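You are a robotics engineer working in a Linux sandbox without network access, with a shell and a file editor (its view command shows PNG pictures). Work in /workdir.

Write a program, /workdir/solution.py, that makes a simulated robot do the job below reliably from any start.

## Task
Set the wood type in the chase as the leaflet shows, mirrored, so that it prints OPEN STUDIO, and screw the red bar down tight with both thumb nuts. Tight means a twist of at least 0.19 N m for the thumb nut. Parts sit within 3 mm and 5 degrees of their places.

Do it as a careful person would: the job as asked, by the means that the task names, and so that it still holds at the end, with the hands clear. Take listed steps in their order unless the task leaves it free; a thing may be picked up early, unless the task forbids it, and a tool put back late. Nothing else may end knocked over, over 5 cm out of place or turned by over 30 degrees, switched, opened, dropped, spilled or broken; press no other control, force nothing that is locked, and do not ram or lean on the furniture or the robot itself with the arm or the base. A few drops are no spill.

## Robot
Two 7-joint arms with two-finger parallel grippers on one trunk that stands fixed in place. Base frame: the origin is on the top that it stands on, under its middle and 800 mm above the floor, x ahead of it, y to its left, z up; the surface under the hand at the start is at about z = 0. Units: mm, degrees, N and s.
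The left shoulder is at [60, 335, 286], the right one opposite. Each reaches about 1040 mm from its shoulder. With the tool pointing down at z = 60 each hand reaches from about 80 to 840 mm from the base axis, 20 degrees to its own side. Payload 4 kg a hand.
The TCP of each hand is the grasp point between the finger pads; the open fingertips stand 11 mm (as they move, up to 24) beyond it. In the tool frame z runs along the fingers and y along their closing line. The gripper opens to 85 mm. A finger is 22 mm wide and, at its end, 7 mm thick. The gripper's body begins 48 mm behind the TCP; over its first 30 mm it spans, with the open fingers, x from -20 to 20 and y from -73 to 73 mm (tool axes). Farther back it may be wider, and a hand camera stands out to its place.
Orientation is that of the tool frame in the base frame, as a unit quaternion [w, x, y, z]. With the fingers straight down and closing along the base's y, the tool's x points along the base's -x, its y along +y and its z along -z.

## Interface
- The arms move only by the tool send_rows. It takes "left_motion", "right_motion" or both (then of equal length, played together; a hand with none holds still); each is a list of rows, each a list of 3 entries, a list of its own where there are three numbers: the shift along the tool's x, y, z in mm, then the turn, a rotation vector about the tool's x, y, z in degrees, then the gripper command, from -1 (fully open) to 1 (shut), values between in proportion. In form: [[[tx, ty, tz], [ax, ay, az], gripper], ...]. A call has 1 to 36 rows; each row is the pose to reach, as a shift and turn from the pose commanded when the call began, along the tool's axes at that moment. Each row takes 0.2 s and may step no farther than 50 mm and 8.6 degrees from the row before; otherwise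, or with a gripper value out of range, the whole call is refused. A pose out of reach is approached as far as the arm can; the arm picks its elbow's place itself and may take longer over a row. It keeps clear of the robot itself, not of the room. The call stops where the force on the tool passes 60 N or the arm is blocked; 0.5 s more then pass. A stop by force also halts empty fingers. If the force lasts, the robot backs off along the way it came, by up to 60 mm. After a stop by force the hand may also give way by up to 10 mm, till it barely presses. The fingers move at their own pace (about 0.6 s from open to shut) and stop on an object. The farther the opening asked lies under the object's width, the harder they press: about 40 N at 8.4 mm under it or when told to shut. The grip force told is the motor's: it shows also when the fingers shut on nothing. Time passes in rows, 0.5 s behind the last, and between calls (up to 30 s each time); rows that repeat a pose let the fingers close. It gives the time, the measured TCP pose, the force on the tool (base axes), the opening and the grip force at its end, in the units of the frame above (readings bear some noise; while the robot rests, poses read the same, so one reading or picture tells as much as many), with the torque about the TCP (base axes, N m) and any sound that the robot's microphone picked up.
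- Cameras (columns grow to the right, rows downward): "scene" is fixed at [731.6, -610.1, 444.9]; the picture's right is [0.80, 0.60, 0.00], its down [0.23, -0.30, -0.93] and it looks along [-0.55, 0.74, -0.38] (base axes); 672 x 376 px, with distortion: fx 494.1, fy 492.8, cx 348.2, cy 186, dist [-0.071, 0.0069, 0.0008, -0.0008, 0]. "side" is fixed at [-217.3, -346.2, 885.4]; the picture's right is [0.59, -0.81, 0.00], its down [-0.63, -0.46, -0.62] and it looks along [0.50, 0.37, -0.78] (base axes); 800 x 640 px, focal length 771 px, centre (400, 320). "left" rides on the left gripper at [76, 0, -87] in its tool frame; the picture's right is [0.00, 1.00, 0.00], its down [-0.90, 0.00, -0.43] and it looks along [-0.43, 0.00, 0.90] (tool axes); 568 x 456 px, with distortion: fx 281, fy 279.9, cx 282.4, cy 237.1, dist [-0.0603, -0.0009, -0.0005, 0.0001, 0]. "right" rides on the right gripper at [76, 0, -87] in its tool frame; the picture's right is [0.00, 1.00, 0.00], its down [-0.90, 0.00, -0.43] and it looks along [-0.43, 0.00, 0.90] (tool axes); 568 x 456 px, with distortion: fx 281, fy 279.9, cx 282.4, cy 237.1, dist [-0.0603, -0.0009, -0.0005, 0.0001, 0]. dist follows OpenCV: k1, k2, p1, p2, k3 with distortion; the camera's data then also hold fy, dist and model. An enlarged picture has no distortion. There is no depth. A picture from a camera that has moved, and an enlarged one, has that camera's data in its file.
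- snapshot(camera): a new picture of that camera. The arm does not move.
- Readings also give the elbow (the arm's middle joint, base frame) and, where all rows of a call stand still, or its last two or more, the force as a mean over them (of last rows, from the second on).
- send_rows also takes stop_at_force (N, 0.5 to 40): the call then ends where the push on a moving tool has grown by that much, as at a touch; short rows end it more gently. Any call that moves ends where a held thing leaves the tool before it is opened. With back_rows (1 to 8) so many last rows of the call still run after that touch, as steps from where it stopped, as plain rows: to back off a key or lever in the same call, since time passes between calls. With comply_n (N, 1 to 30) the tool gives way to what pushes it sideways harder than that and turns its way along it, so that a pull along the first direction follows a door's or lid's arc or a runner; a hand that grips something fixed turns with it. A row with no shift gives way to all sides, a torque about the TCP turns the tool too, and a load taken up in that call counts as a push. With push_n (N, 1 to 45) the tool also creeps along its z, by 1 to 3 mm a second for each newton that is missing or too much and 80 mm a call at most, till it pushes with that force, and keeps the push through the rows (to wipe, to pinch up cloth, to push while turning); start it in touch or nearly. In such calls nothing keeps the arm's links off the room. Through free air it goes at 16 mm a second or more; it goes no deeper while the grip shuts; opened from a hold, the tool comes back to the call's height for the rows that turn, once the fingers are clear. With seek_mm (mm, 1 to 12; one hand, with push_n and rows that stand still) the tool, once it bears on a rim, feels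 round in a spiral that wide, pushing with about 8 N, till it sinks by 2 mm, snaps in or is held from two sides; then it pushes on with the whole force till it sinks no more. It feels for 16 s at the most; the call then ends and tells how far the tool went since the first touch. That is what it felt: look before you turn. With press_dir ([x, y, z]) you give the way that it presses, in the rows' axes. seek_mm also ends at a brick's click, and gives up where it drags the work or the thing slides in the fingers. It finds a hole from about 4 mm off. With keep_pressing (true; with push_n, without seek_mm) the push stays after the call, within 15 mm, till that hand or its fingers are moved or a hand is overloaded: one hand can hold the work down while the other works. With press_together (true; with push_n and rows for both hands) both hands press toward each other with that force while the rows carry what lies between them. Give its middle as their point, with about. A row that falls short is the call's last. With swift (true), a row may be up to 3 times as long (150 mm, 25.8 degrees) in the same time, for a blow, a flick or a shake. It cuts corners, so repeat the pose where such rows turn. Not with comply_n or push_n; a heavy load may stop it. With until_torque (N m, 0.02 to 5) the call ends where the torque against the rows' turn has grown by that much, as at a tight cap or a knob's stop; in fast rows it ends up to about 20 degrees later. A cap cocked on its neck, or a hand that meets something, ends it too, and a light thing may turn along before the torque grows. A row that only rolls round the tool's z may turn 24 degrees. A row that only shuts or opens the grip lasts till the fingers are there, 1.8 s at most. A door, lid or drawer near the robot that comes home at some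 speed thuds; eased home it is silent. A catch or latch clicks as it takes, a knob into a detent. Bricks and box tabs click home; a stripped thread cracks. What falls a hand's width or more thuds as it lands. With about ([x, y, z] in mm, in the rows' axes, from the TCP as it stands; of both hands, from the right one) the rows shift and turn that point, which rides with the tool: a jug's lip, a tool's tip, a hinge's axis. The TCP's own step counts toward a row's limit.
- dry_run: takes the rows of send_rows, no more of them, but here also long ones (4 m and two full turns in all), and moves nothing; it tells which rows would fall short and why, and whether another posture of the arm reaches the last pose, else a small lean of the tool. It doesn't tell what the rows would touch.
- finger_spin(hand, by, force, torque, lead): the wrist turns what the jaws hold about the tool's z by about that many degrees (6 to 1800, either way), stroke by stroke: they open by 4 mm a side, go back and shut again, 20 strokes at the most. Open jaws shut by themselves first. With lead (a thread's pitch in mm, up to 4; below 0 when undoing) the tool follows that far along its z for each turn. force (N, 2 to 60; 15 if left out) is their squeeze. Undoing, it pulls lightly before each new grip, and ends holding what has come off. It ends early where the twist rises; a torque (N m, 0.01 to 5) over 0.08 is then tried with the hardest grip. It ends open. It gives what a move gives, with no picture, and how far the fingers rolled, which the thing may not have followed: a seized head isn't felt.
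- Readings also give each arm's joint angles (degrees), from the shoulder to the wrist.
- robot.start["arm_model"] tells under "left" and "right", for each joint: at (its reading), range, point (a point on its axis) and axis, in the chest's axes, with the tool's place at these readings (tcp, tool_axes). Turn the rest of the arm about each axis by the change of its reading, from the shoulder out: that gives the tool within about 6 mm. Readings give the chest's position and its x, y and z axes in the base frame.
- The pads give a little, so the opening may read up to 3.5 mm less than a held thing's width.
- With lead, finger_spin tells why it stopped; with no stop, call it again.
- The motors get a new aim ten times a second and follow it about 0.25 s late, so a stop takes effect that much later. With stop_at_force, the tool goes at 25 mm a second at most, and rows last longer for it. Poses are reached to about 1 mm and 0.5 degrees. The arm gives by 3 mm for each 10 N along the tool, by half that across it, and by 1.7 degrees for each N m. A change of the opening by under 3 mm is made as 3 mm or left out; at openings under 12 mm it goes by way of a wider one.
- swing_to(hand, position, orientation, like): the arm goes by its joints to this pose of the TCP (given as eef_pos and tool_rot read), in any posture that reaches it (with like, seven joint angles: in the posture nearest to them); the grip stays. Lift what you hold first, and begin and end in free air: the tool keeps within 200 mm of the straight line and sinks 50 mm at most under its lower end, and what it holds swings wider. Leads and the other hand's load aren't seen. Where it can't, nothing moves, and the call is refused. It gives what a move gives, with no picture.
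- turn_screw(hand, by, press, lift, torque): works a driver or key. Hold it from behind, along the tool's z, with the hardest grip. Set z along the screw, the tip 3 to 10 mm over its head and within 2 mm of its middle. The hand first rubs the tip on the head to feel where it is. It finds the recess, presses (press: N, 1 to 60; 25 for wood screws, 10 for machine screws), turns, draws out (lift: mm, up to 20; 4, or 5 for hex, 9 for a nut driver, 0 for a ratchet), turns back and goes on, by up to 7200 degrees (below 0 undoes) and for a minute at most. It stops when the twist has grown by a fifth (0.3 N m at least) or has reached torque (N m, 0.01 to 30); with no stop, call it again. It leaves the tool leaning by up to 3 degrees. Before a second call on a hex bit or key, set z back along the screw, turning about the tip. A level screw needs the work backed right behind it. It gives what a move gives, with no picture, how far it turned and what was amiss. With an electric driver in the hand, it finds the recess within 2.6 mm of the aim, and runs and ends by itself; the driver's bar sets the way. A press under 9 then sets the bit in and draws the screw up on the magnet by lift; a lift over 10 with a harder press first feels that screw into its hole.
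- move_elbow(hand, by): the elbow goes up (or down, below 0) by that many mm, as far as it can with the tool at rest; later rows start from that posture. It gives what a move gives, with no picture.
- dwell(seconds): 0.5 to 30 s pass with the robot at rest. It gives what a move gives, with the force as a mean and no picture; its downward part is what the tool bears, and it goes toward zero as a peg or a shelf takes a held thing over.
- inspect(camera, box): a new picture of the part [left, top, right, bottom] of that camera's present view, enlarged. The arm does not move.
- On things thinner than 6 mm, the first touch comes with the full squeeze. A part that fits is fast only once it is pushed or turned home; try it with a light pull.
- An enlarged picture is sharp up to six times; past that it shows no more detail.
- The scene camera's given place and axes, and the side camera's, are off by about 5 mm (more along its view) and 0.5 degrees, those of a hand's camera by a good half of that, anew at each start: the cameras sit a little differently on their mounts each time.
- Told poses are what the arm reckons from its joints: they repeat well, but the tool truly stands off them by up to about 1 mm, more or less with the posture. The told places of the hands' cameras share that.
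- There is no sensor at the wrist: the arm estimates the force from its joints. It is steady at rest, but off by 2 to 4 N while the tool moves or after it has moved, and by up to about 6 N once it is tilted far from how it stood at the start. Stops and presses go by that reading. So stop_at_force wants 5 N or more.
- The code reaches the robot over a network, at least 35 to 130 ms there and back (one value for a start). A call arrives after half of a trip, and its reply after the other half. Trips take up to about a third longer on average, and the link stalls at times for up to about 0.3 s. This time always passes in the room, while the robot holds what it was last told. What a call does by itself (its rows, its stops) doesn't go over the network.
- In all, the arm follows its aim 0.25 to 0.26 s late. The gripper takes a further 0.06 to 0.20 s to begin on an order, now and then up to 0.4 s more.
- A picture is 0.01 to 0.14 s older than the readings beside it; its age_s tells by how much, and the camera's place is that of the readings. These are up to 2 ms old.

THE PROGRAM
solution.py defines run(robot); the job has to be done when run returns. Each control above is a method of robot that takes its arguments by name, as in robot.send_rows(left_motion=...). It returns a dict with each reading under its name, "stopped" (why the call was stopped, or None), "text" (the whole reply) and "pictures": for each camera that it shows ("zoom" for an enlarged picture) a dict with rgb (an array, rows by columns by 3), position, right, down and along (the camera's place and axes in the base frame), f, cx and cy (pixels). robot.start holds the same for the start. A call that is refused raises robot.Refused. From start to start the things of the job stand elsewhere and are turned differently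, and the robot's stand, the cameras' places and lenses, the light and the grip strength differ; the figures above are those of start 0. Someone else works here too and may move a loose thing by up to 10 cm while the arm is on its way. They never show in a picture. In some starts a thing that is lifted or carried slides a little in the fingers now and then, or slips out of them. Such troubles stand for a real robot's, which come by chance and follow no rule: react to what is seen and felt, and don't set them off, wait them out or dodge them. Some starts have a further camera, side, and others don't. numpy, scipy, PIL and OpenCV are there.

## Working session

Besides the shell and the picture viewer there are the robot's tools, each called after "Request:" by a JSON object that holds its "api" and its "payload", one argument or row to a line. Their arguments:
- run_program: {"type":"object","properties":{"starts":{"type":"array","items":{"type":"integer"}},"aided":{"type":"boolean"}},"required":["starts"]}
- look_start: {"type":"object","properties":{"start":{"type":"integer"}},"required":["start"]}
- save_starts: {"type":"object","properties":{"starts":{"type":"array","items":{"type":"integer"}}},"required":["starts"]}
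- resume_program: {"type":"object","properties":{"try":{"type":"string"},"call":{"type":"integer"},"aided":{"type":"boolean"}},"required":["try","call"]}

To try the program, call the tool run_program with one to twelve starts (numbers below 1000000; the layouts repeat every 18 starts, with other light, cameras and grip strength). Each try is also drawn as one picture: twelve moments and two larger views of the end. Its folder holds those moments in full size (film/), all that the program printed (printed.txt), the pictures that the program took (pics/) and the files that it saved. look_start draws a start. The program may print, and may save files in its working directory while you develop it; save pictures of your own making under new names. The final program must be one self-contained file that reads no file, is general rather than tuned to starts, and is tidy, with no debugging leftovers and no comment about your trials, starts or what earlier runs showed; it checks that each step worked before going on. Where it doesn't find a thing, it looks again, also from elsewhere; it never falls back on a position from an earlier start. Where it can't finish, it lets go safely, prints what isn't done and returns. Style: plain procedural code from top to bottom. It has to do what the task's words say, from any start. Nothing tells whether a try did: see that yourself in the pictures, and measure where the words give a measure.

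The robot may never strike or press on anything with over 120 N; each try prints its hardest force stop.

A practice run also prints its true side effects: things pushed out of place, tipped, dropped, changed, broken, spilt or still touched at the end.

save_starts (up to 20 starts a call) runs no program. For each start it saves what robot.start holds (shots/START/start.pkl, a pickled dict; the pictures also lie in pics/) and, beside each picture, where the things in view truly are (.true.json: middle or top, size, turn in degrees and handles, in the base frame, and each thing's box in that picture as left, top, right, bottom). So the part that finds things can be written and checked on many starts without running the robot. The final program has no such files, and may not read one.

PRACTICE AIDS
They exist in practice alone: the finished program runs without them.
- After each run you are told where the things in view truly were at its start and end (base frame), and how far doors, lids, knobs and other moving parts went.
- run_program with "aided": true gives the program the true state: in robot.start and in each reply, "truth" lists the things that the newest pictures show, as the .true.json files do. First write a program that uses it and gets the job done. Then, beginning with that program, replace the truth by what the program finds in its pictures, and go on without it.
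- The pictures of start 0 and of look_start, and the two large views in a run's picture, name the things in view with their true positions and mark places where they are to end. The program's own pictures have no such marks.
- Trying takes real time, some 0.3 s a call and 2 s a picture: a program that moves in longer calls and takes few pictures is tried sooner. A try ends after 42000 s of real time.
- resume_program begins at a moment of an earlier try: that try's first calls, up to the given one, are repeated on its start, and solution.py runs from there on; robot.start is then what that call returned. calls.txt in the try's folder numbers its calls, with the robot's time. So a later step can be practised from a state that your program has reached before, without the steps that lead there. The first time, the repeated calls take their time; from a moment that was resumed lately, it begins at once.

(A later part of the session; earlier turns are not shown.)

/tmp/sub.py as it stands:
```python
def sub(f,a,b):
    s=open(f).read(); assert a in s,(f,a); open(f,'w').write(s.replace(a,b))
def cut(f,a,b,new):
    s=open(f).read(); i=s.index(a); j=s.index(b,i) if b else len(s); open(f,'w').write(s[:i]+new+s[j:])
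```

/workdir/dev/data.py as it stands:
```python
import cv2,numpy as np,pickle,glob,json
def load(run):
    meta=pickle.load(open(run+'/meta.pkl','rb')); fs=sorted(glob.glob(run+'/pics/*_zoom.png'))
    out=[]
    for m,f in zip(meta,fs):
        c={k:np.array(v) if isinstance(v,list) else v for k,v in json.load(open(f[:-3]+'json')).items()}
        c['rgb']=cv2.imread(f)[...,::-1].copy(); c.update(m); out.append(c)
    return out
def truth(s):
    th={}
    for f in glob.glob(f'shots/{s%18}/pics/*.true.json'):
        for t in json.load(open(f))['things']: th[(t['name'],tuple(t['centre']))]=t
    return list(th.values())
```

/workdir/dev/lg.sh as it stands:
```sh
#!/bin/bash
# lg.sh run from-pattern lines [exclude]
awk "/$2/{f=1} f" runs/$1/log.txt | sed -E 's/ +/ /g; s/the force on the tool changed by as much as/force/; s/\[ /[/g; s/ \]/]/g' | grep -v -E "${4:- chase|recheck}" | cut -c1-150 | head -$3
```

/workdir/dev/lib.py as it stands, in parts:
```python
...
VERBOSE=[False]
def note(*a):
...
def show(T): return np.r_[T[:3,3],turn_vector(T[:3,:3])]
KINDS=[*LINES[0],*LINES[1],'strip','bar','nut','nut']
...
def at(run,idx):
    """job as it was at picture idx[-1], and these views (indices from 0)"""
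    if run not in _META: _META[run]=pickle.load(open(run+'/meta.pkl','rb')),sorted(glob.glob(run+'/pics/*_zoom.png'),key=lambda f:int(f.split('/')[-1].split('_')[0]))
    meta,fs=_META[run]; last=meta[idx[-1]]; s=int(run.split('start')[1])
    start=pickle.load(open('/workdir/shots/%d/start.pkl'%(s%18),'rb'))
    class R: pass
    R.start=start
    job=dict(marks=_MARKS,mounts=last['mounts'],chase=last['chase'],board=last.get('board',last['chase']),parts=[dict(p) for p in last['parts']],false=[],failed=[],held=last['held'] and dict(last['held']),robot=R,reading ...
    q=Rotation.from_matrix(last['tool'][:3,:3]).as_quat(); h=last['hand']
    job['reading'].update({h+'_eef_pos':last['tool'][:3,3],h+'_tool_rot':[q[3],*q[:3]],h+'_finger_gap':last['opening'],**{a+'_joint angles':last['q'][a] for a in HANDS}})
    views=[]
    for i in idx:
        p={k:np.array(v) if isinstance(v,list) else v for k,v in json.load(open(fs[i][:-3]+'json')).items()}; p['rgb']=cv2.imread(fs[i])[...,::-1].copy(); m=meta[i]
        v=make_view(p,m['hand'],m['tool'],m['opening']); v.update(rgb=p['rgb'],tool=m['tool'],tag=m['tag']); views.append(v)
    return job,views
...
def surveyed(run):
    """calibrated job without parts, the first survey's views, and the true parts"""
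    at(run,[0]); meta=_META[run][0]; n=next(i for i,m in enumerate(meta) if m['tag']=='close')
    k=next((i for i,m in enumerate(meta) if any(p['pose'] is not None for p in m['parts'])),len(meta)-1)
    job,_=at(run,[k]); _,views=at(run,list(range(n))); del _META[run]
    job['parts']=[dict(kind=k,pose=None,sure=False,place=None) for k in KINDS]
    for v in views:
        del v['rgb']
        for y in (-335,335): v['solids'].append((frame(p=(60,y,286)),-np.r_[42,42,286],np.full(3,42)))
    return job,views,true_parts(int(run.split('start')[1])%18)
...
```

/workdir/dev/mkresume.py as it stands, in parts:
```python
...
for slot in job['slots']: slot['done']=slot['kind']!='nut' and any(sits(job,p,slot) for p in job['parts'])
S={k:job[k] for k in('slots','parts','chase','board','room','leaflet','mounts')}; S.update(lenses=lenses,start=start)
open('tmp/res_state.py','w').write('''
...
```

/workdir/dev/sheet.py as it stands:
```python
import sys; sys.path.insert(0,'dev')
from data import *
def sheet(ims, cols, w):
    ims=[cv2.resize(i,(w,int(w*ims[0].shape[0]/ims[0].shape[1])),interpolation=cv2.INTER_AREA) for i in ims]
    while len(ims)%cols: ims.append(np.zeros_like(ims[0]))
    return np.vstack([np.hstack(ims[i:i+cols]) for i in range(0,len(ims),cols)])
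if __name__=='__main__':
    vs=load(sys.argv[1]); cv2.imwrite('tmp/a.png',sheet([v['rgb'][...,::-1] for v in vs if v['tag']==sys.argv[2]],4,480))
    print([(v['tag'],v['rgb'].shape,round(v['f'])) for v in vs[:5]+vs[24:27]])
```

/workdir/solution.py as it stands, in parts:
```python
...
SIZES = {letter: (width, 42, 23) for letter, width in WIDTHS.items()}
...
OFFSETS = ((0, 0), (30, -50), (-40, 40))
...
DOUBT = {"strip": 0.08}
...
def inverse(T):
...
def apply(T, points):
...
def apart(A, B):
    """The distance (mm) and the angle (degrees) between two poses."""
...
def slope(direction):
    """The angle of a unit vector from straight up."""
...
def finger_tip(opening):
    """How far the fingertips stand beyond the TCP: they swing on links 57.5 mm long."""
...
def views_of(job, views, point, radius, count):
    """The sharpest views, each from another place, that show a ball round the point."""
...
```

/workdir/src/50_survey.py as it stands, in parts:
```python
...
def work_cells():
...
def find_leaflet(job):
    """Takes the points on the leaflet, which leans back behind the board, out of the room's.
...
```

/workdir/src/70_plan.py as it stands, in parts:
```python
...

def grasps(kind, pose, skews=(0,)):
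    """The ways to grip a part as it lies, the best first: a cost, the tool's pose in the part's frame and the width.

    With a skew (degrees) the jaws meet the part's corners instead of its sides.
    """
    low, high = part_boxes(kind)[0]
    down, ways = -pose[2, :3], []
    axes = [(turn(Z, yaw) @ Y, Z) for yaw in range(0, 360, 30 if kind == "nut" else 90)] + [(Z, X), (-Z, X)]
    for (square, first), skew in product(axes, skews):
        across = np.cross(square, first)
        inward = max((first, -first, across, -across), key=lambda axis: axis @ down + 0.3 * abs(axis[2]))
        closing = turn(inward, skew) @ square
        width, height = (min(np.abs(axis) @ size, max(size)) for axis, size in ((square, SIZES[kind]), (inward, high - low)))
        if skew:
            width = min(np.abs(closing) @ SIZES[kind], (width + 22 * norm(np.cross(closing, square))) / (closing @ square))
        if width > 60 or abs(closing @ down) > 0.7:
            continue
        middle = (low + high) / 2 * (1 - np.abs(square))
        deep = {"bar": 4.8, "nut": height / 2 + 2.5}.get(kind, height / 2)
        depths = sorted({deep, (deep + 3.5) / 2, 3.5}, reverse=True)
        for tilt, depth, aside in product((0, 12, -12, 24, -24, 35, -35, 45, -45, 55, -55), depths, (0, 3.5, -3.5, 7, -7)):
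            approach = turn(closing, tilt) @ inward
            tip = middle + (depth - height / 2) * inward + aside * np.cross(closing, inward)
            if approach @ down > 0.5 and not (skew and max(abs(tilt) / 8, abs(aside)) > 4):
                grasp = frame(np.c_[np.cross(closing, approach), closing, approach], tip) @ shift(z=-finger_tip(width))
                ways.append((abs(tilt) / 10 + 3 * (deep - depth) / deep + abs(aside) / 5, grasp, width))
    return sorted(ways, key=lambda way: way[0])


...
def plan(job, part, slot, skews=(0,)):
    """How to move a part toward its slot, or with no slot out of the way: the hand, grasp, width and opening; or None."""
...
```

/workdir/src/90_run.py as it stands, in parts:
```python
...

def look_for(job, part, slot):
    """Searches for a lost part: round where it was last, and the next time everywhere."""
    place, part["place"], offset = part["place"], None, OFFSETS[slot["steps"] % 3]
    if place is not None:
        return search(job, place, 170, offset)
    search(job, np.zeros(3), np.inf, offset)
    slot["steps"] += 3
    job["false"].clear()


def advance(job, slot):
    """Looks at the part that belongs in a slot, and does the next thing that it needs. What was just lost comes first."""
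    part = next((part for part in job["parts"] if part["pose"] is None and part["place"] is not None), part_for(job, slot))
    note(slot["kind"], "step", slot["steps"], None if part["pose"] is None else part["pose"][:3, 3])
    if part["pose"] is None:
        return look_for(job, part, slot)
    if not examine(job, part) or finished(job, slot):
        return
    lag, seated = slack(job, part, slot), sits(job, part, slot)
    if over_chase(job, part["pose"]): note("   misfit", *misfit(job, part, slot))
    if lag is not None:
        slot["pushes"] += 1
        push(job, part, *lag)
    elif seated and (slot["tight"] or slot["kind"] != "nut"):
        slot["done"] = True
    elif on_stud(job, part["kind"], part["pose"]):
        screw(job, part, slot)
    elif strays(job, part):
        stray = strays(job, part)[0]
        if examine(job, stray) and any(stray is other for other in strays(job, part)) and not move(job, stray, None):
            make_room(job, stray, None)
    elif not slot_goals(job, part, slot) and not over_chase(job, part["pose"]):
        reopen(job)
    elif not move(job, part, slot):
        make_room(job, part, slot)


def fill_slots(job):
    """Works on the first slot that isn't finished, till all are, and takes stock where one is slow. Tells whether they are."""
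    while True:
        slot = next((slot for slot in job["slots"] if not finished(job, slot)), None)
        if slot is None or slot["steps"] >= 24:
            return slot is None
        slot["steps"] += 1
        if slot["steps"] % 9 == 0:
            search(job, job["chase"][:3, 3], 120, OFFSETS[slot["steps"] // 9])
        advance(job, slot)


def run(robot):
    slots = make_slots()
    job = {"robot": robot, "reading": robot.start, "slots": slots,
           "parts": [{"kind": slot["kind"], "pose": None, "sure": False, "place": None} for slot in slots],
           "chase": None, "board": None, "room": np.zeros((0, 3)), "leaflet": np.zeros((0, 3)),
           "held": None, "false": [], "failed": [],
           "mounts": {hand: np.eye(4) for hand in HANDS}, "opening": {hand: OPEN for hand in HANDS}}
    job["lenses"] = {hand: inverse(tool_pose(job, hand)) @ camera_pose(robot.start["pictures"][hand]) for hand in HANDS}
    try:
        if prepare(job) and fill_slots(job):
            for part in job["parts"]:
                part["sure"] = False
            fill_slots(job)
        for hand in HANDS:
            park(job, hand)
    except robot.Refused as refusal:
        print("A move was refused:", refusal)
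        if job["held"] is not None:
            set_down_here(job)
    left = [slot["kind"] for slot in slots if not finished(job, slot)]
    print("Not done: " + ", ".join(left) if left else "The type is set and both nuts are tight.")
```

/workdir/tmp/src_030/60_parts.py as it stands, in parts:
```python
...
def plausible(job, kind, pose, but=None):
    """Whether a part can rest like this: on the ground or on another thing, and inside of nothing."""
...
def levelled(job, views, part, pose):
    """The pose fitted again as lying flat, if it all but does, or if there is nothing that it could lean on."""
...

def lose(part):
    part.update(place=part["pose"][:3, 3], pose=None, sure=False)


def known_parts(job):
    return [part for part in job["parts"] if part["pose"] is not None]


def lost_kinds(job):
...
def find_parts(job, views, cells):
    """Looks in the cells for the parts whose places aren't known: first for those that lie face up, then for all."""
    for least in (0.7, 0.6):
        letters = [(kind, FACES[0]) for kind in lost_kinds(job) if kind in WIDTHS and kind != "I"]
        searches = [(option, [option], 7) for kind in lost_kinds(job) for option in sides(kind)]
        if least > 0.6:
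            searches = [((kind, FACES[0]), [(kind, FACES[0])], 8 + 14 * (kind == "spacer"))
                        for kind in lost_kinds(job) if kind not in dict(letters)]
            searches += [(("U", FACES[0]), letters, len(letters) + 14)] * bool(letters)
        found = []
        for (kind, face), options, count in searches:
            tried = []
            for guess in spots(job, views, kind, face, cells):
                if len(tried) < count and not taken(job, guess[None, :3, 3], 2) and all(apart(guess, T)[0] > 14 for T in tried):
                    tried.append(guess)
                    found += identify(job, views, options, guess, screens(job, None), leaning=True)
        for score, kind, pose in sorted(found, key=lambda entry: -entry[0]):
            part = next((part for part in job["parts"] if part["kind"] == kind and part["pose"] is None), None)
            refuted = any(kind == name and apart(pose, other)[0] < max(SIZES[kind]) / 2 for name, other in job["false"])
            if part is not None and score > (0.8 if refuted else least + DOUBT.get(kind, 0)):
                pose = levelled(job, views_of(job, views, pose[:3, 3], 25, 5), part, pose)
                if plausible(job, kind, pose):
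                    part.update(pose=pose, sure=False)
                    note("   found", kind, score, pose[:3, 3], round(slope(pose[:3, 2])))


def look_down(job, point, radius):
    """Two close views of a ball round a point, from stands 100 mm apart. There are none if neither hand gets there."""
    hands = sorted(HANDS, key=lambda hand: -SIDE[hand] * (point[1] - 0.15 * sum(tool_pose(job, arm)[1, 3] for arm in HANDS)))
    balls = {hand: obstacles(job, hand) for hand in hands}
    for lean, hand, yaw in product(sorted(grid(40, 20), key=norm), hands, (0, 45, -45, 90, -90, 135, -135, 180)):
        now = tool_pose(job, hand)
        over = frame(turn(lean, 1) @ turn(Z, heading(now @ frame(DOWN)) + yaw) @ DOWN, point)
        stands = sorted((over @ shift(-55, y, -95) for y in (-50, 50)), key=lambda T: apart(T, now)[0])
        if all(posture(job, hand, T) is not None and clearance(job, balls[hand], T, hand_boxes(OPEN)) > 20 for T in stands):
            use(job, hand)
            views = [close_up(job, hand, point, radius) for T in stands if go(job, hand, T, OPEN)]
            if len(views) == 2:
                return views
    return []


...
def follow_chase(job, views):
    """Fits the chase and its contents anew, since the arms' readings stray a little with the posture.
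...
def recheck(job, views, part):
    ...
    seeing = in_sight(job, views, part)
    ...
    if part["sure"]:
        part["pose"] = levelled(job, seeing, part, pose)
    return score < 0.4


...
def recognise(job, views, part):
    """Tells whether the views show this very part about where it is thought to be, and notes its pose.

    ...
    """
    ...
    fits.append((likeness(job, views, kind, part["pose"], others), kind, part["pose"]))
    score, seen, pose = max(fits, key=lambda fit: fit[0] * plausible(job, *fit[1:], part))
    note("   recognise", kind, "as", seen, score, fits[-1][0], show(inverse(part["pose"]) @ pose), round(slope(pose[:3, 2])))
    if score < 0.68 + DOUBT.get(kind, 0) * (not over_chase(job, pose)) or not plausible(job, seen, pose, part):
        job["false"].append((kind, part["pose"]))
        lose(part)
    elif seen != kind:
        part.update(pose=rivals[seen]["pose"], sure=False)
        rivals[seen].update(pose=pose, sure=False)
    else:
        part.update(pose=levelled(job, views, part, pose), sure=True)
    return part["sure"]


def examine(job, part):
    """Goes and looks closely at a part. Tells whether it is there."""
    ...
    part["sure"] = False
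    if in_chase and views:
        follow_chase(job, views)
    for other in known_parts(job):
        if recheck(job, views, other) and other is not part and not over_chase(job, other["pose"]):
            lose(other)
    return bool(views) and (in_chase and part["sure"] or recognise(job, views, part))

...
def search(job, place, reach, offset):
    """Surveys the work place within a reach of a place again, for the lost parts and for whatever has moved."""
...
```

View /workdir/tmp/v.png

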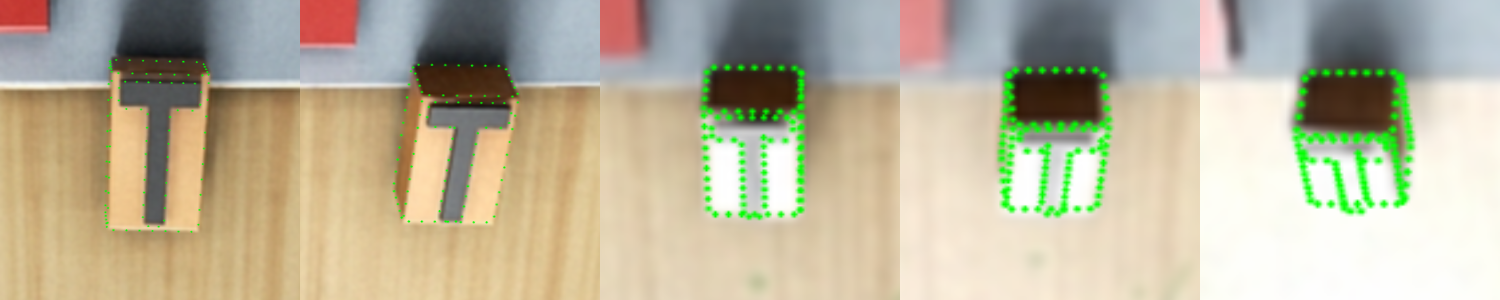

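```bash
cd /workdir && dev/lg.sh 030_start51 "found nut 0.89 .353" 46; python3 - <<'EOF'
exec(open('/workdir/dev/lib.py').read())
ims=[]
for i in range(265,273):
    job,v=at('/workdir/runs/030_start51',[i]); ims.append(cv2.resize(v[0]['rgb'][...,::-1],None,fx=.6,fy=.6))
cv2.imwrite('/workdir/tmp/v.png',np.vstack([np.hstack(ims[:4]),np.hstack(ims[4:])]))
EOF
```

```text
[1766 #265] found nut 0.89 [353.03 434.07 15.5] 0
[1766 #265] nut step 3 [353.03 434.07 15.5]
[1773 #267] recognise nut as nut 0.89 0.63 [-0.2 0.54 0.75 -177.83 27.85 -0.] 180
[1773 #267] plan nut staged 5.33 1
[1802 #268] reach nut right 0.75 [-0.84 -0.69] 42.0
[1814 #268] gripped 26.0 0.0 [0.4, -1.3, 3.2]
[1818 #268] nut step 4 [351.96 433.97 15.5]
[1829 #270] recognise nut as nut 0.89 0.89 [0. 0. 0. 0. 0. 0.] 180
[1829 #270] plan nut staged 6.33 2
[1859 #271] reach nut right 0.84 [-0.98 1.22] 34
[1872 #271] gripped 26 0.0 [0.6, -0.5, 1.0]
[1875 #271] nut step 5 [353.99 441.13 15.5]
[1886 #273] recognise nut as nut 0.88 0.29 [-0.19 -10.12 -1.05 0. -0. -18.3] 180
[1886 #273] plan nut staged 5.33 1
[1913 #274] reach nut right 0.81 [0.07 -0.11] 42.0
[1926 #274] gripped 26.0 0.0 [0.1, -1.0, 2.7]
[1929 #274] nut step 6 [355.43 451.25 15.5]
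[1940 #276] recognise nut as nut 0.87 0.41 [2.61 -7.02 -0.28 1.16 0.7 -0.76] 179
[1940 #276] plan nut staged 5.9 1
[1964 #277] reach nut left 0.82 [0.44 0.84] 34
[1977 #277] gripped 26 24.1 [-0.2, -0.5, 0.0]
[1982 #278] load [0.42 0.39 0.33 0.31] [-0.66 0.34 0. -0. -0.02 0.03]
[1993 #278] landing nut [0.07 -0.37 -0.16] [1.4, -0.4, 1.9]
[1996 #278] nut step 7 [349.99 279.44 22.02]
[2002 #280] recognise nut as nut 0.86 0.86 [0. 0. 0. 0. 0. 0.] 90
[2002 #280] plan nut staged 4.2 1
[2024 #281] reach nut left 0.81 [-0.46 2.51] 42
[2036 #281] gripped 26 24.1 [1.0, -0.8, -1.2]
[2040 #281] no route left [345.4 298.2 83.9 106.19 107.78 -33.33] [347. 80. 78.49 159.66 -0. 83.11] [-35.8 33.8 -10.7 130.5 -42. 40.3 -26.6]
[2053 #282] load [0.44 0.41 0.3 0.35] [0.16 0.94 0.08 0. 0.01 0.01]
[2060 #282] send left ['left hand out of reach, approached as far as the arm can: row 1 (row 1: joint 6, 7 at its end (1 is at the shoulder); short by
[2062 #282] send left ['left hand out of reach, approached as far as the arm can: row 7 (row 7: joint 6, 7 at its end (1 is at the shoulder); short by
[2062 #282] landing nut [2.64 -1.64 14.9] [2.8, -0.9, -3.1]
[2065 #282] no route left [375.1 79.3 78. -159.71 0.18 -82.28] [326.84 20.93 78.4 159.67 0.01 83.09] [36.3 70.2 -58.3 140.3 105.9 109.2 -175.2]
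[2068 #283] load [0.44 0.41 0.3 0.38] [-0.46 -0.6 0.06 -0. 0.02 -0.01]
[2078 #283] landing nut [-0.37 -0.34 1.69] [3.1, -0.7, 0.4]
[2081 #283] nut step 8 [369.68 19.66 15.53]
[2082 #283] no route left [352.2 20.6 78.8 159.57 0. 83.29] [420. 570. 300. 127.28 -127.28 -0.] [54.4 57. -39.6 131.1 99.3 87. -174.9]
[2104 #285] recognise nut as nut 0.9 0.87 [-0.25 0.31 1.15 0. 0. 103.66] 0
[2104 #285] plan nut final 0.0 10
[2118 #286] reach nut right 0.89 [-0.24 1.36] 42.0
[2130 #286] gripped 26.0 25.5 [-1.1, -0.3, -0.4]
[2134 #287] load [0.44 0.41 0.32 0.26] [0.1 0.1 -0.13 -0. -0.04 0.01]
[2144 #287] send right stopped in row 5 (right hand): force [] F [-1.4, -1.0, -0.6] off 1.2 0.2
[2144 #287] landing nut [0.32 -0.08 -1.11] [-1.4, -1.0, -0.6]
[2151 #287] thread 54.1 0.1 [-2.7, -1.3, 0.3] -2.1
```

View /workdir/tmp/v.png

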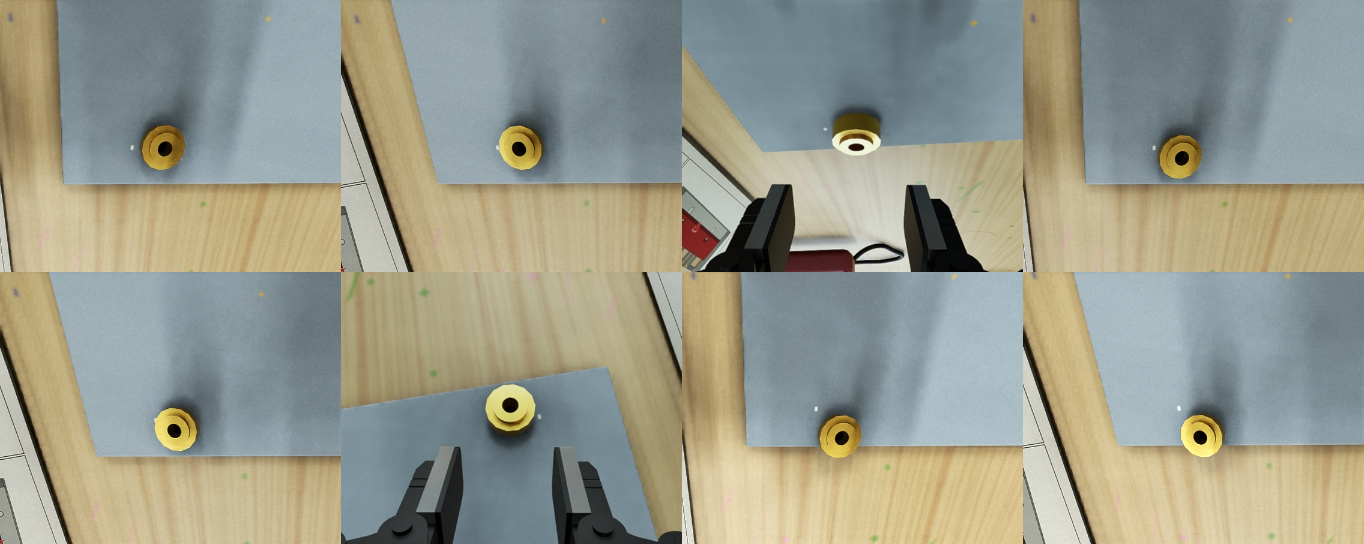

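```bash
cd /workdir && python3 - <<'EOF'
exec(open('dev/sub.py').read())
sub('src/70_plan.py','''def grasps(kind, pose, skews=(0,)):''','''def bite(grasp, width):
    """How many millimetres of a nut's wheel, along its axis, lie between the pads."""
    axis = apply(inverse(grasp), np.outer(np.arange(-3, 7), Z))
    return ((np.abs(axis[:, 0]) < 10) & (axis[:, 2] < finger_tip(width))).sum()


def grasps(kind, pose, skews=(0,)):''')
sub('src/70_plan.py','''                ways.append((abs(tilt) / 10 + 3 * (deep - depth) / deep + abs(aside) / 5, grasp, width))
''','''                if kind != "nut" or bite(grasp, width) >= 3:
                    ways.append((abs(tilt) / 10 + 3 * (deep - depth) / deep + abs(aside) / 5, grasp, width))
''')
sub('src/60_parts.py','''def lose(part):
    part.update(place=part["pose"][:3, 3], pose=None, sure=False)
''','''def lose(part):
    """Notes that a part's pose isn't known any more, and its last place if it was ever seen well."""
    part.update(place=part["pose"][:3, 3] if part["seen"] else None, pose=None, sure=False)


def refuted(job, kind, pose):
    return any(kind == name and apart(pose, other)[0] < max(SIZES[kind]) / 2 for name, other in job["false"])
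''')
sub('src/60_parts.py','''first for those that lie face up, then for all."""
    for least''','''first for those that lie face up, then for all.

    The next best fits are kept as clues, since other things may look more like a part than it does itself in glare.
    """
    job["clues"].update({kind: [] for kind in lost_kinds(job)})
    for least''')
cut('src/60_parts.py','''            refuted = any(''','def look_down','''            if part is not None and score > (0.8 if refuted(job, kind, pose) else least + DOUBT.get(kind, 0)):
                pose = levelled(job, views_of(job, views, pose[:3, 3], 25, 5), part, pose)
                if plausible(job, kind, pose):
                    part.update(pose=pose, sure=False, seen=score > 0.8)
                    note("   found", kind, score, pose[:3, 3], round(slope(pose[:3, 2])))
            elif score > 0.58 + DOUBT.get(kind, 0):
                job["clues"][kind].append(pose)


''')
sub('src/60_parts.py','''        part["pose"] = levelled(job, seeing, part, pose)
''','''        part.update(pose=levelled(job, seeing, part, pose), seen=True)
''')
sub('src/60_parts.py','''        part.update(pose=rivals[seen]["pose"], sure=False)
        rivals[seen].update(pose=pose, sure=False)
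    else:
        part.update(pose=levelled(job, views, part, pose), sure=True)''','''        part.update(pose=rivals[name]["pose"], sure=False, seen=False)
        rivals[name].update(pose=pose, sure=False, seen=True)
    else:
        part.update(pose=levelled(job, views, part, pose), sure=True, seen=True)''')
sub('src/60_parts.py','''    score, seen, pose = max(fits, key=lambda fit: fit[0] * plausible(job, *fit[1:], part))
    note("   recognise", kind, "as", seen, score''','''    score, name, pose = max(fits, key=lambda fit: fit[0] * plausible(job, *fit[1:], part))
    note("   recognise", kind, "as", name, score''')
sub('src/60_parts.py','''or not plausible(job, seen, pose, part):
        job["false"].append((kind, part["pose"]))
        lose(part)
    elif seen != kind:''','''or not plausible(job, name, pose, part):
        refute(job, part)
    elif name != kind:''')
sub('src/60_parts.py','''def refuted(job''','''def refute(job, part):
    job["false"].append((part["kind"], part["pose"]))
    lose(part)


def refuted(job''')
sub('src/60_parts.py','''    if in_chase and views:
        follow_chase(job, views)
''','''    if not views:
        refute(job, part)
        return False
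    if in_chase:
        follow_chase(job, views)
''')
sub('src/60_parts.py','''    return bool(views) and (in_chase and part["sure"] or recognise(job, views, part))''','''    return in_chase and part["sure"] or recognise(job, views, part)''')
cut('src/90_run.py','def look_for','def advance','''def look_for(job, part, slot):
    """Searches for a lost part: round where it was last, the next time at the clues to it, and then everywhere."""
    place, part["place"], offset = part["place"], None, OFFSETS[slot["steps"] % 3]
    if place is not None:
        return search(job, place, 170, offset)
    looks = 0
    for pose in job["clues"][part["kind"]]:
        if looks < 5 and not refuted(job, part["kind"], pose) and plausible(job, part["kind"], pose):
            part.update(pose=pose, seen=False)
            looks += 1
            note("   clue", part["kind"], pose[:3, 3])
            if examine(job, part):
                return
            part["pose"] = None
    search(job, np.zeros(3), np.inf, offset)
    slot["steps"] += 3
    job["false"].clear()


''')
sub('src/90_run.py','''"sure": False, "place": None}''','''"sure": False, "seen": False, "place": None}''')
sub('src/90_run.py','''"held": None, "false": [], "failed": [],''','''"held": None, "clues": {}, "false": [], "failed": [],''')
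sub('src/90_run.py','''slot["steps"] >= 24''','''slot["steps"] >= 32''')
sub('src/90_run.py','''OFFSETS[slot["steps"] // 9]''','''OFFSETS[slot["steps"] // 9 % 3]''')
sub('dev/lib.py','''parts=[dict(p) for p in last['parts']],false=[]''','''parts=[{'seen':True,**p} for p in last['parts']],clues={k:[] for k in SIZES},false=[]''')
sub('dev/lib.py','''sure=False,place=None) for k in KINDS]''','''sure=False,place=None,seen=False) for k in KINDS]''')
sub('dev/mkresume.py',"'leaflet','mounts')","'leaflet','mounts','clues')")
EOF
cat dev/mkresume.py; ./build.sh; python3 -m pyflakes solution.py 2>/dev/null | head
```

```text
"""mkresume.py run idx [python to edit job]: builds solution.py that goes on from the state at picture idx"""
exec(open('/workdir/dev/lib.py').read())
import base64,zlib,os
run,idx=sys.argv[1],int(sys.argv[2]); job,_=at(run,[idx]); st=job['robot'].start
m=_META[run][0][0]; p={k:np.array(v) if isinstance(v,list) else v for k,v in json.load(open(_META[run][1][0][:-3]+'json')).items()}
own=pickle.load(open('/workdir/shots/%s/start.pkl'%run.split('start')[1],'rb'))
start={'arm_model':own['arm_model'],'pictures':{h:{k:v for k,v in own['pictures'][h].items() if k!='rgb'} for h in HANDS}}
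j0=dict(reading=own); lenses={h:inverse(tool_pose(j0,h))@camera_pose(own['pictures'][h]) for h in HANDS}
for slot in job['slots']: slot['done']=slot['kind']!='nut' and any(sits(job,p,slot) for p in job['parts'])
S={k:job[k] for k in('slots','parts','chase','board','room','leaflet','mounts','clues')}; S.update(lenses=lenses,start=start)
open('tmp/res_state.py','w').write('''
import base64 as _b, zlib as _z
_S = _pickle.loads(_z.decompress(_b.b64decode(%r)))
class _Proxy:
    def __init__(self, robot): self._r, self.start = robot, _S["start"]
    def __getattr__(self, name): return getattr(self._r, name)
def run(robot):
    job = {**_S, "robot": _Proxy(robot), "reading": robot.dwell(seconds=0.5), "held": None, "false": [], "failed": []}
    job["opening"] = {h: min(finger_gap(job, h), 85) for h in HANDS}
    _JOB["job"] = job
%s
    note("result", fill_slots(job))
'''%(base64.b64encode(zlib.compress(pickle.dumps(S))),'\n'.join('    '+l for l in (sys.argv[3] if len(sys.argv)>3 else '').splitlines())))
os.system('./build.sh tmp/res_state.py')
1939 solution.py
```

```bash
cd /workdir && python3 - <<'EOF'
exec(open('dev/sub.py').read())
sub('src/90_run.py','''            if examine(job, part):
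                return
            part["pose"] = None
''','''            if examine(job, part) or part["pose"] is not None:
                return
''')
sub('src/60_parts.py','''    if not views:
        refute(job, part)
        return False
''','''    if not views:
        if not part["seen"]:
            refute(job, part)
        return False
''')
EOF
./build.sh; cat > dev/t_t.py <<'EOF'
exec(open('/workdir/dev/lib.py').read())
VERBOSE[0]=True
job,views,T=surveyed('/workdir/runs/030_start68'); VERBOSE[0]=False
find_parts(job,views,work_cells())
for k,c in job['clues'].items():
    seen=[]
    for p in c:
        if plausible(job,k,p) and all(apart(p,q)[0]>21 for q in seen): seen.append(p)
    print(k,len(c),[p[:2,3].round() for p in seen][:6],[p['seen'] for p in job['parts'] if p['kind']==k])
job,_=at('/workdir/runs/030_start51',[266,267]); find_leaflet(job); VERBOSE[0]=True
part=[p for p in job['parts'] if p['kind']=='nut' and p['pose'][1,3]>400][0]
w=plan(job,part,job['slots'][-1]); print(w[0],show(w[1]),w[2:],bite(w[1],w[2]))
EOF
python3 dev/t_t.py
```

```text
1939 solution.py
O 10 [] [np.True_, np.True_]
P 9 [] [np.True_]
E 14 [] [np.True_]
N 5 [] [np.True_]
S 9 [] [np.True_]
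T 81 [array([361., 377.]), array([572., 177.]), array([574., 109.]), array([571., 218.]), array([ 399., -488.]), array([ 398., -461.])] [np.False_]
U 21 [] [np.True_]
D 18 [] [np.True_]
I 49 [array([559., 528.]), array([ 422., -470.])] [np.True_]
spacer 114 [array([ 407., -462.]), array([ 344., -271.]), array([569., 419.]), array([ 194., -144.]), array([336., 382.]), array([ 316., -270.])] [np.True_, np.True_]
strip 23 [array([ 428., -497.]), array([200., 133.]), array([ 403., -500.]), array([199.,  90.])] [np.True_]
bar 7 [array([527., 624.])] [np.True_]
nut 5 [array([ 580., -558.]), array([ 568., -496.])] [np.True_, np.True_]
chase 0 [] []
   plan nut staged 7.03 4
right [  0.    13.5  -20.    35.18 -35.18  84.92] (np.float64(26.0), np.float64(34.0)) 4
```

Request:
{"api": "run_program", "payload": {
  "starts": [72,76,56,57,62,86]
}}

```text
start 72: the program ran to its end; ended at 2740 s after 1498 calls; force stops 0; side effects: none; picture: runs/031_start72/film.png
truly, at the start (base frame, mm): blank spacer middle [344.0, -52.0, 17.0], turned 133.0 degrees; letter o block middle [140.0, 306.0, 17.0], turned -4.0 degrees; letter p block middle [284.0, -61.0, 21.0], turned 101.0 degrees; letter e block middle [224.0, 261.0, 21.0], turned -63.0 degrees; letter n block middle [378.0, -145.0, 21.0], turned -74.0 degrees; blank spacer middle [173.0, -252.0, 8.0], turned 175.0 degrees; letter s block middle [74.0, -160.0, 12.0], turned 57.0 degrees; letter t block middle [281.0, 310.0, 21.0], turned -90.0 degrees; letter u block middle [400.0, -75.0, 21.0], turned -164.0 degrees; letter d block middle [170.0, -129.0, 21.0], turned -12.0 degrees; letter i block middle [441.0, 298.0, 7.0], turned -142.0 degrees; letter o block middle [217.0, 396.0, 21.0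], turned -99.0 degrees; spacing strip middle [385.0, 100.0, 17.0], turned -90.0 degrees; red foot bar middle [367.0, 312.0, 14.0], turned -90.0 degrees; thumb nut middle [291.0, 255.0, 16.0], turned -103.0 degrees; thumb nut middle [319.0, -189.0, 16.0], turned -69.0 degrees
truly, at the end (base frame, mm): blank spacer middle [303.0, 26.0, 20.0], turned 90.0 degrees; letter o block middle [302.0, 54.0, 24.0], turned -90.0 degrees; letter p block middle [302.0, 88.0, 24.0], turned -90.0 degrees; letter e block middle [302.0, 117.0, 24.0], turned -90.0 degrees; letter n block middle [302.0, 146.0, 24.0], turned -90.0 degrees; blank spacer middle [302.0, 174.0, 20.0], turned 90.0 degrees; letter s block middle [247.0, 29.0, 24.0], turned 90.0 degrees; letter t block middle [247.0, 58.0, 24.0], turned -90.0 degrees; letter u block middle [247.0, 88.0, 24.0], turned -90.0 degrees; letter d block middle [247.0, 121.0, 24.0], turned -90.0 degrees; letter i block middle [246.0, 144.0, 24.0], turned 90.0 degrees; letter o block middle [247.0, 167.0, 24.0], turned -90.0 degrees; spacing strip middle [275.0, 100.0, 20.0], turned -90.0 degrees; red foot bar middle [202.0, 99.0, 16.0], turned -90.0 degrees; thumb nut middle [191.0, 55.0, 27.0], turned -106.0 degrees; thumb nut middle [190.0, 143.0, 27.0], turned -68.0 degrees
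The type is set and both nuts are tight.

start 76: the program ran to its end; ended at 1672 s after 880 calls; force stops 0; side effects: none; picture: runs/031_start76/film.png
truly, at the start (base frame, mm): blank spacer middle [350.0, -251.0, 17.0], turned -89.0 degrees; letter o block middle [209.0, 150.0, 21.0], turned 44.0 degrees; letter p block middle [411.0, -212.0, 21.0], turned -153.0 degrees; letter e block middle [305.0, 224.0, 21.0], turned -94.0 degrees; letter n block middle [475.0, -289.0, 18.0], turned 4.0 degrees; blank spacer middle [194.0, -344.0, 14.0], turned 131.0 degrees; letter s block middle [298.0, -427.0, 12.0], turned -153.0 degrees; letter t block middle [490.0, 213.0, 14.0], turned -9.0 degrees; letter u block middle [407.0, -321.0, 21.0], turned -112.0 degrees; letter d block middle [201.0, -210.0, 20.0], turned -69.0 degrees; letter i block middle [321.0, 179.0, 21.0], turned 89.0 degrees; letter o block middle [215.0, 239.0, 21.0], turned 11.0 degrees; spacing strip middle [435.0, -50.0, 17.0], turned -90.0 degrees; red foot bar middle [417.0, 162.0, 14.0], turned -90.0 degrees; thumb nut middle [321.0, 336.0, 7.0], turned -145.0 degrees; thumb nut middle [333.0, -312.0, 16.0], turned 138.0 degrees
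truly, at the end (base frame, mm): blank spacer middle [353.0, -124.0, 20.0], turned -90.0 degrees; letter o block middle [353.0, -96.0, 24.0], turned 90.0 degrees; letter p block middle [353.0, -63.0, 24.0], turned -90.0 degrees; letter e block middle [353.0, -34.0, 24.0], turned -90.0 degrees; letter n block middle [353.0, -4.0, 24.0], turned 90.0 degrees; blank spacer middle [354.0, 23.0, 20.0], turned 90.0 degrees; letter s block middle [298.0, -120.0, 24.0], turned -90.0 degrees; letter t block middle [298.0, -91.0, 24.0], turned -90.0 degrees; letter u block middle [298.0, -61.0, 24.0], turned -90.0 degrees; letter d block middle [298.0, -29.0, 24.0], turned -90.0 degrees; letter i block middle [298.0, -6.0, 24.0], turned 90.0 degrees; letter o block middle [298.0, 17.0, 24.0], turned 90.0 degrees; spacing strip middle [326.0, -51.0, 20.0], turned -90.0 degrees; red foot bar middle [252.0, -50.0, 16.0], turned -90.0 degrees; thumb nut middle [242.0, -6.0, 27.0], turned -156.0 degrees; thumb nut middle [242.0, -94.0, 27.0], turned 131.0 degrees
The type is set and both nuts are tight.

start 56: the program ran to its end; ended at 1467 s after 793 calls; force stops 0; side effects: none; picture: runs/031_start56/film.png
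truly, at the start (base frame, mm): blank spacer middle [311.0, -178.0, 17.0], turned -2.0 degrees; letter o block middle [211.0, 226.0, 21.0], turned 167.0 degrees; letter p block middle [331.0, -96.0, 21.0], turned -90.0 degrees; letter e block middle [283.0, 196.0, 21.0], turned 178.0 degrees; letter n block middle [430.0, -109.0, 21.0], turned 64.0 degrees; blank spacer middle [147.0, -264.0, 8.0], turned -79.0 degrees; letter s block middle [243.0, -133.0, 21.0], turned 141.0 degrees; letter t block middle [484.0, 304.0, 12.0], turned 178.0 degrees; letter u block middle [411.0, -246.0, 21.0], turned 33.0 degrees; letter d block middle [88.0, -87.0, 12.0], turned 69.0 degrees; letter i block middle [354.0, 174.0, 21.0], turned 89.0 degrees; letter o block middle [271.0, 345.0, 21.0], turned -117.0 degrees; spacing strip middle [435.0, 50.0, 17.0], turned -90.0 degrees; red foot bar middle [417.0, 262.0, 14.0], turned -90.0 degrees; thumb nut middle [352.0, 265.0, 16.0], turned -76.0 degrees; thumb nut middle [315.0, -252.0, 16.0], turned 79.0 degrees
truly, at the end (base frame, mm): blank spacer middle [352.0, -24.0, 20.0], turned -89.0 degrees; letter o block middle [351.0, 5.0, 24.0], turned 91.0 degrees; letter p block middle [351.0, 38.0, 24.0], turned -89.0 degrees; letter e block middle [351.0, 67.0, 24.0], turned -89.0 degrees; letter n block middle [350.0, 97.0, 24.0], turned 91.0 degrees; blank spacer middle [350.0, 124.0, 20.0], turned -89.0 degrees; letter s block middle [296.0, -21.0, 24.0], turned 91.0 degrees; letter t block middle [296.0, 8.0, 24.0], turned -89.0 degrees; letter u block middle [296.0, 39.0, 24.0], turned -89.0 degrees; letter d block middle [295.0, 71.0, 24.0], turned -89.0 degrees; letter i block middle [295.0, 94.0, 24.0], turned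 91.0 degrees; letter o block middle [295.0, 117.0, 24.0], turned -89.0 degrees; spacing strip middle [323.0, 50.0, 20.0], turned -89.0 degrees; red foot bar middle [250.0, 49.0, 16.0], turned -89.0 degrees; thumb nut middle [239.0, 93.0, 27.0], turned -89.0 degrees; thumb nut middle [240.0, 5.0, 27.0], turned 64.0 degrees
The type is set and both nuts are tight.

start 57: the program ran to its end; ended at 1889 s after 1048 calls; force stops 0; side effects: none; picture: runs/031_start57/film.png
truly, at the start (base frame, mm): blank spacer middle [281.0, -110.0, 17.0], turned -90.0 degrees; letter o block middle [197.0, 310.0, 21.0], turned -90.0 degrees; letter p block middle [281.0, -46.0, 21.0], turned -90.0 degrees; letter e block middle [150.0, 253.0, 20.0], turned 117.0 degrees; letter n block middle [308.0, -174.0, 21.0], turned -16.0 degrees; blank spacer middle [26.0, -204.0, 8.0], turned -172.0 degrees; letter s block middle [218.0, -117.0, 21.0], turned 100.0 degrees; letter t block middle [280.0, 500.0, 12.0], turned -84.0 degrees; letter u block middle [400.0, -66.0, 21.0], turned -87.0 degrees; letter d block middle [241.0, -228.0, 17.0], turned -135.0 degrees; letter i block middle [276.0, 323.0, 21.0], turned -150.0 degrees; letter o block middle [218.0, 407.0, 21.0], turned 109.0 degrees; spacing strip middle [385.0, 100.0, 17.0], turned -90.0 degrees; red foot bar middle [367.0, 312.0, 14.0], turned -90.0 degrees; thumb nut middle [287.0, 408.0, 16.0], turned -176.0 degrees; thumb nut middle [364.0, -161.0, 16.0], turned 46.0 degrees
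truly, at the end (base frame, mm): blank spacer middle [304.0, 27.0, 20.0], turned -90.0 degrees; letter o block middle [304.0, 55.0, 24.0], turned -90.0 degrees; letter p block middle [304.0, 88.0, 24.0], turned -90.0 degrees; letter e block middle [304.0, 117.0, 24.0], turned -90.0 degrees; letter n block middle [304.0, 147.0, 24.0], turned -90.0 degrees; blank spacer middle [304.0, 174.0, 20.0], turned -90.0 degrees; letter s block middle [249.0, 30.0, 24.0], turned 90.0 degrees; letter t block middle [248.0, 59.0, 24.0], turned -90.0 degrees; letter u block middle [249.0, 89.0, 24.0], turned -90.0 degrees; letter d block middle [249.0, 122.0, 24.0], turned -90.0 degrees; letter i block middle [249.0, 145.0, 24.0], turned 90.0 degrees; letter o block middle [249.0, 168.0, 24.0], turned 90.0 degrees; spacing strip middle [276.0, 100.0, 20.0], turned -90.0 degrees; red foot bar middle [204.0, 101.0, 16.0], turned -90.0 degrees; thumb nut middle [192.0, 145.0, 27.0], turned -176.0 degrees; thumb nut middle [192.0, 57.0, 27.0], turned 52.0 degrees
The type is set and both nuts are tight.

start 62: the program ran to its end; ended at 1845 s after 983 calls; force stops 0; side effects: none; picture: runs/031_start62/film.png
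truly, at the start (base frame, mm): blank spacer middle [463.0, -177.0, 17.0], turned 7.0 degrees; letter o block middle [286.0, 268.0, 21.0], turned -153.0 degrees; letter p block middle [318.0, -173.0, 21.0], turned -59.0 degrees; letter e block middle [211.0, 251.0, 21.0], turned -66.0 degrees; letter n block middle [399.0, -230.0, 21.0], turned 72.0 degrees; blank spacer middle [141.0, -221.0, 8.0], turned -77.0 degrees; letter s block middle [191.0, -154.0, 16.0], turned -177.0 degrees; letter t block middle [479.0, 332.0, 16.0], turned -2.0 degrees; letter u block middle [477.0, -233.0, 18.0], turned 80.0 degrees; letter d block middle [297.0, -349.0, 12.0], turned -68.0 degrees; letter i block middle [331.0, 196.0, 21.0], turned -90.0 degrees; letter o block middle [211.0, 340.0, 21.0], turned 176.0 degrees; spacing strip middle [435.0, 50.0, 17.0], turned -90.0 degrees; red foot bar middle [417.0, 262.0, 14.0], turned -90.0 degrees; thumb nut middle [374.0, 425.0, 7.0], turned 66.0 degrees; thumb nut middle [474.0, -107.0, 11.0], turned -83.0 degrees
truly, at the end (base frame, mm): blank spacer middle [353.0, -23.0, 20.0], turned 90.0 degrees; letter o block middle [353.0, 5.0, 24.0], turned -90.0 degrees; letter p block middle [353.0, 39.0, 24.0], turned -90.0 degrees; letter e block middle [353.0, 68.0, 24.0], turned -90.0 degrees; letter n block middle [353.0, 97.0, 24.0], turned 90.0 degrees; blank spacer middle [353.0, 125.0, 20.0], turned -90.0 degrees; letter s block middle [298.0, -19.0, 24.0], turned -90.0 degrees; letter t block middle [298.0, 10.0, 24.0], turned -90.0 degrees; letter u block middle [298.0, 40.0, 24.0], turned -89.0 degrees; letter d block middle [298.0, 73.0, 24.0], turned -90.0 degrees; letter i block middle [298.0, 95.0, 24.0],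 turned -90.0 degrees; letter o block middle [298.0, 119.0, 24.0], turned 90.0 degrees; spacing strip middle [326.0, 51.0, 20.0], turned -90.0 degrees; red foot bar middle [253.0, 51.0, 16.0], turned -90.0 degrees; thumb nut middle [242.0, 95.0, 27.0], turned 41.0 degrees; thumb nut middle [242.0, 7.0, 27.0], turned 29.0 degrees
The type is set and both nuts are tight.

start 86: the program ran to its end; ended at 1746 s after 955 calls; force stops 0; side effects: none; picture: runs/031_start86/film.png
truly, at the start (base frame, mm): blank spacer middle [431.0, -245.0, 17.0], turned -25.0 degrees; letter o block middle [247.0, 260.0, 21.0], turned -90.0 degrees; letter p block middle [331.0, -96.0, 21.0], turned -90.0 degrees; letter e block middle [247.0, 196.0, 21.0], turned -90.0 degrees; letter n block middle [333.0, -154.0, 21.0], turned 167.0 degrees; blank spacer middle [252.0, -320.0, 8.0], turned 75.0 degrees; letter s block middle [125.0, -151.0, 12.0], turned 98.0 degrees; letter t block middle [362.0, 377.0, 17.0], turned 179.0 degrees; letter u block middle [461.0, -86.0, 21.0], turned -61.0 degrees; letter d block middle [195.0, -98.0, 18.0], turned -146.0 degrees; letter i block middle [331.0, 196.0, 21.0], turned -90.0 degrees; letter o block middle [225.0, 352.0, 21.0], turned 76.0 degrees; spacing strip middle [435.0, 50.0, 17.0], turned -90.0 degrees; red foot bar middle [417.0, 262.0, 14.0], turned -90.0 degrees; thumb nut middle [340.0, 242.0, 16.0], turned -123.0 degrees; thumb nut middle [429.0, -185.0, 16.0], turned -52.0 degrees
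truly, at the end (base frame, mm): blank spacer middle [351.0, -24.0, 20.0], turned -91.0 degrees; letter o block middle [351.0, 4.0, 24.0], turned -91.0 degrees; letter p block middle [352.0, 37.0, 24.0], turned -91.0 degrees; letter e block middle [352.0, 67.0, 24.0], turned -91.0 degrees; letter n block middle [352.0, 96.0, 24.0], turned 89.0 degrees; blank spacer middle [353.0, 124.0, 20.0], turned 89.0 degrees; letter s block middle [296.0, -20.0, 24.0], turned 89.0 degrees; letter t block middle [296.0, 10.0, 24.0], turned -91.0 degrees; letter u block middle [296.0, 40.0, 24.0], turned -90.0 degrees; letter d block middle [297.0, 72.0, 24.0], turned -91.0 degrees; letter i block middle [297.0, 95.0, 24.0], turned -91.0 degrees; letter o block middle [298.0, 118.0, 24.0], turned -91.0 degrees; spacing strip middle [324.0, 51.0, 20.0], turned -91.0 degrees; red foot bar middle [252.0, 51.0, 16.0], turned -91.0 degrees; thumb nut middle [239.0, 7.0, 27.0], turned -153.0 degrees; thumb nut middle [241.0, 95.0, 27.0], turned -64.0 degrees
The type is set and both nuts are tight.
```

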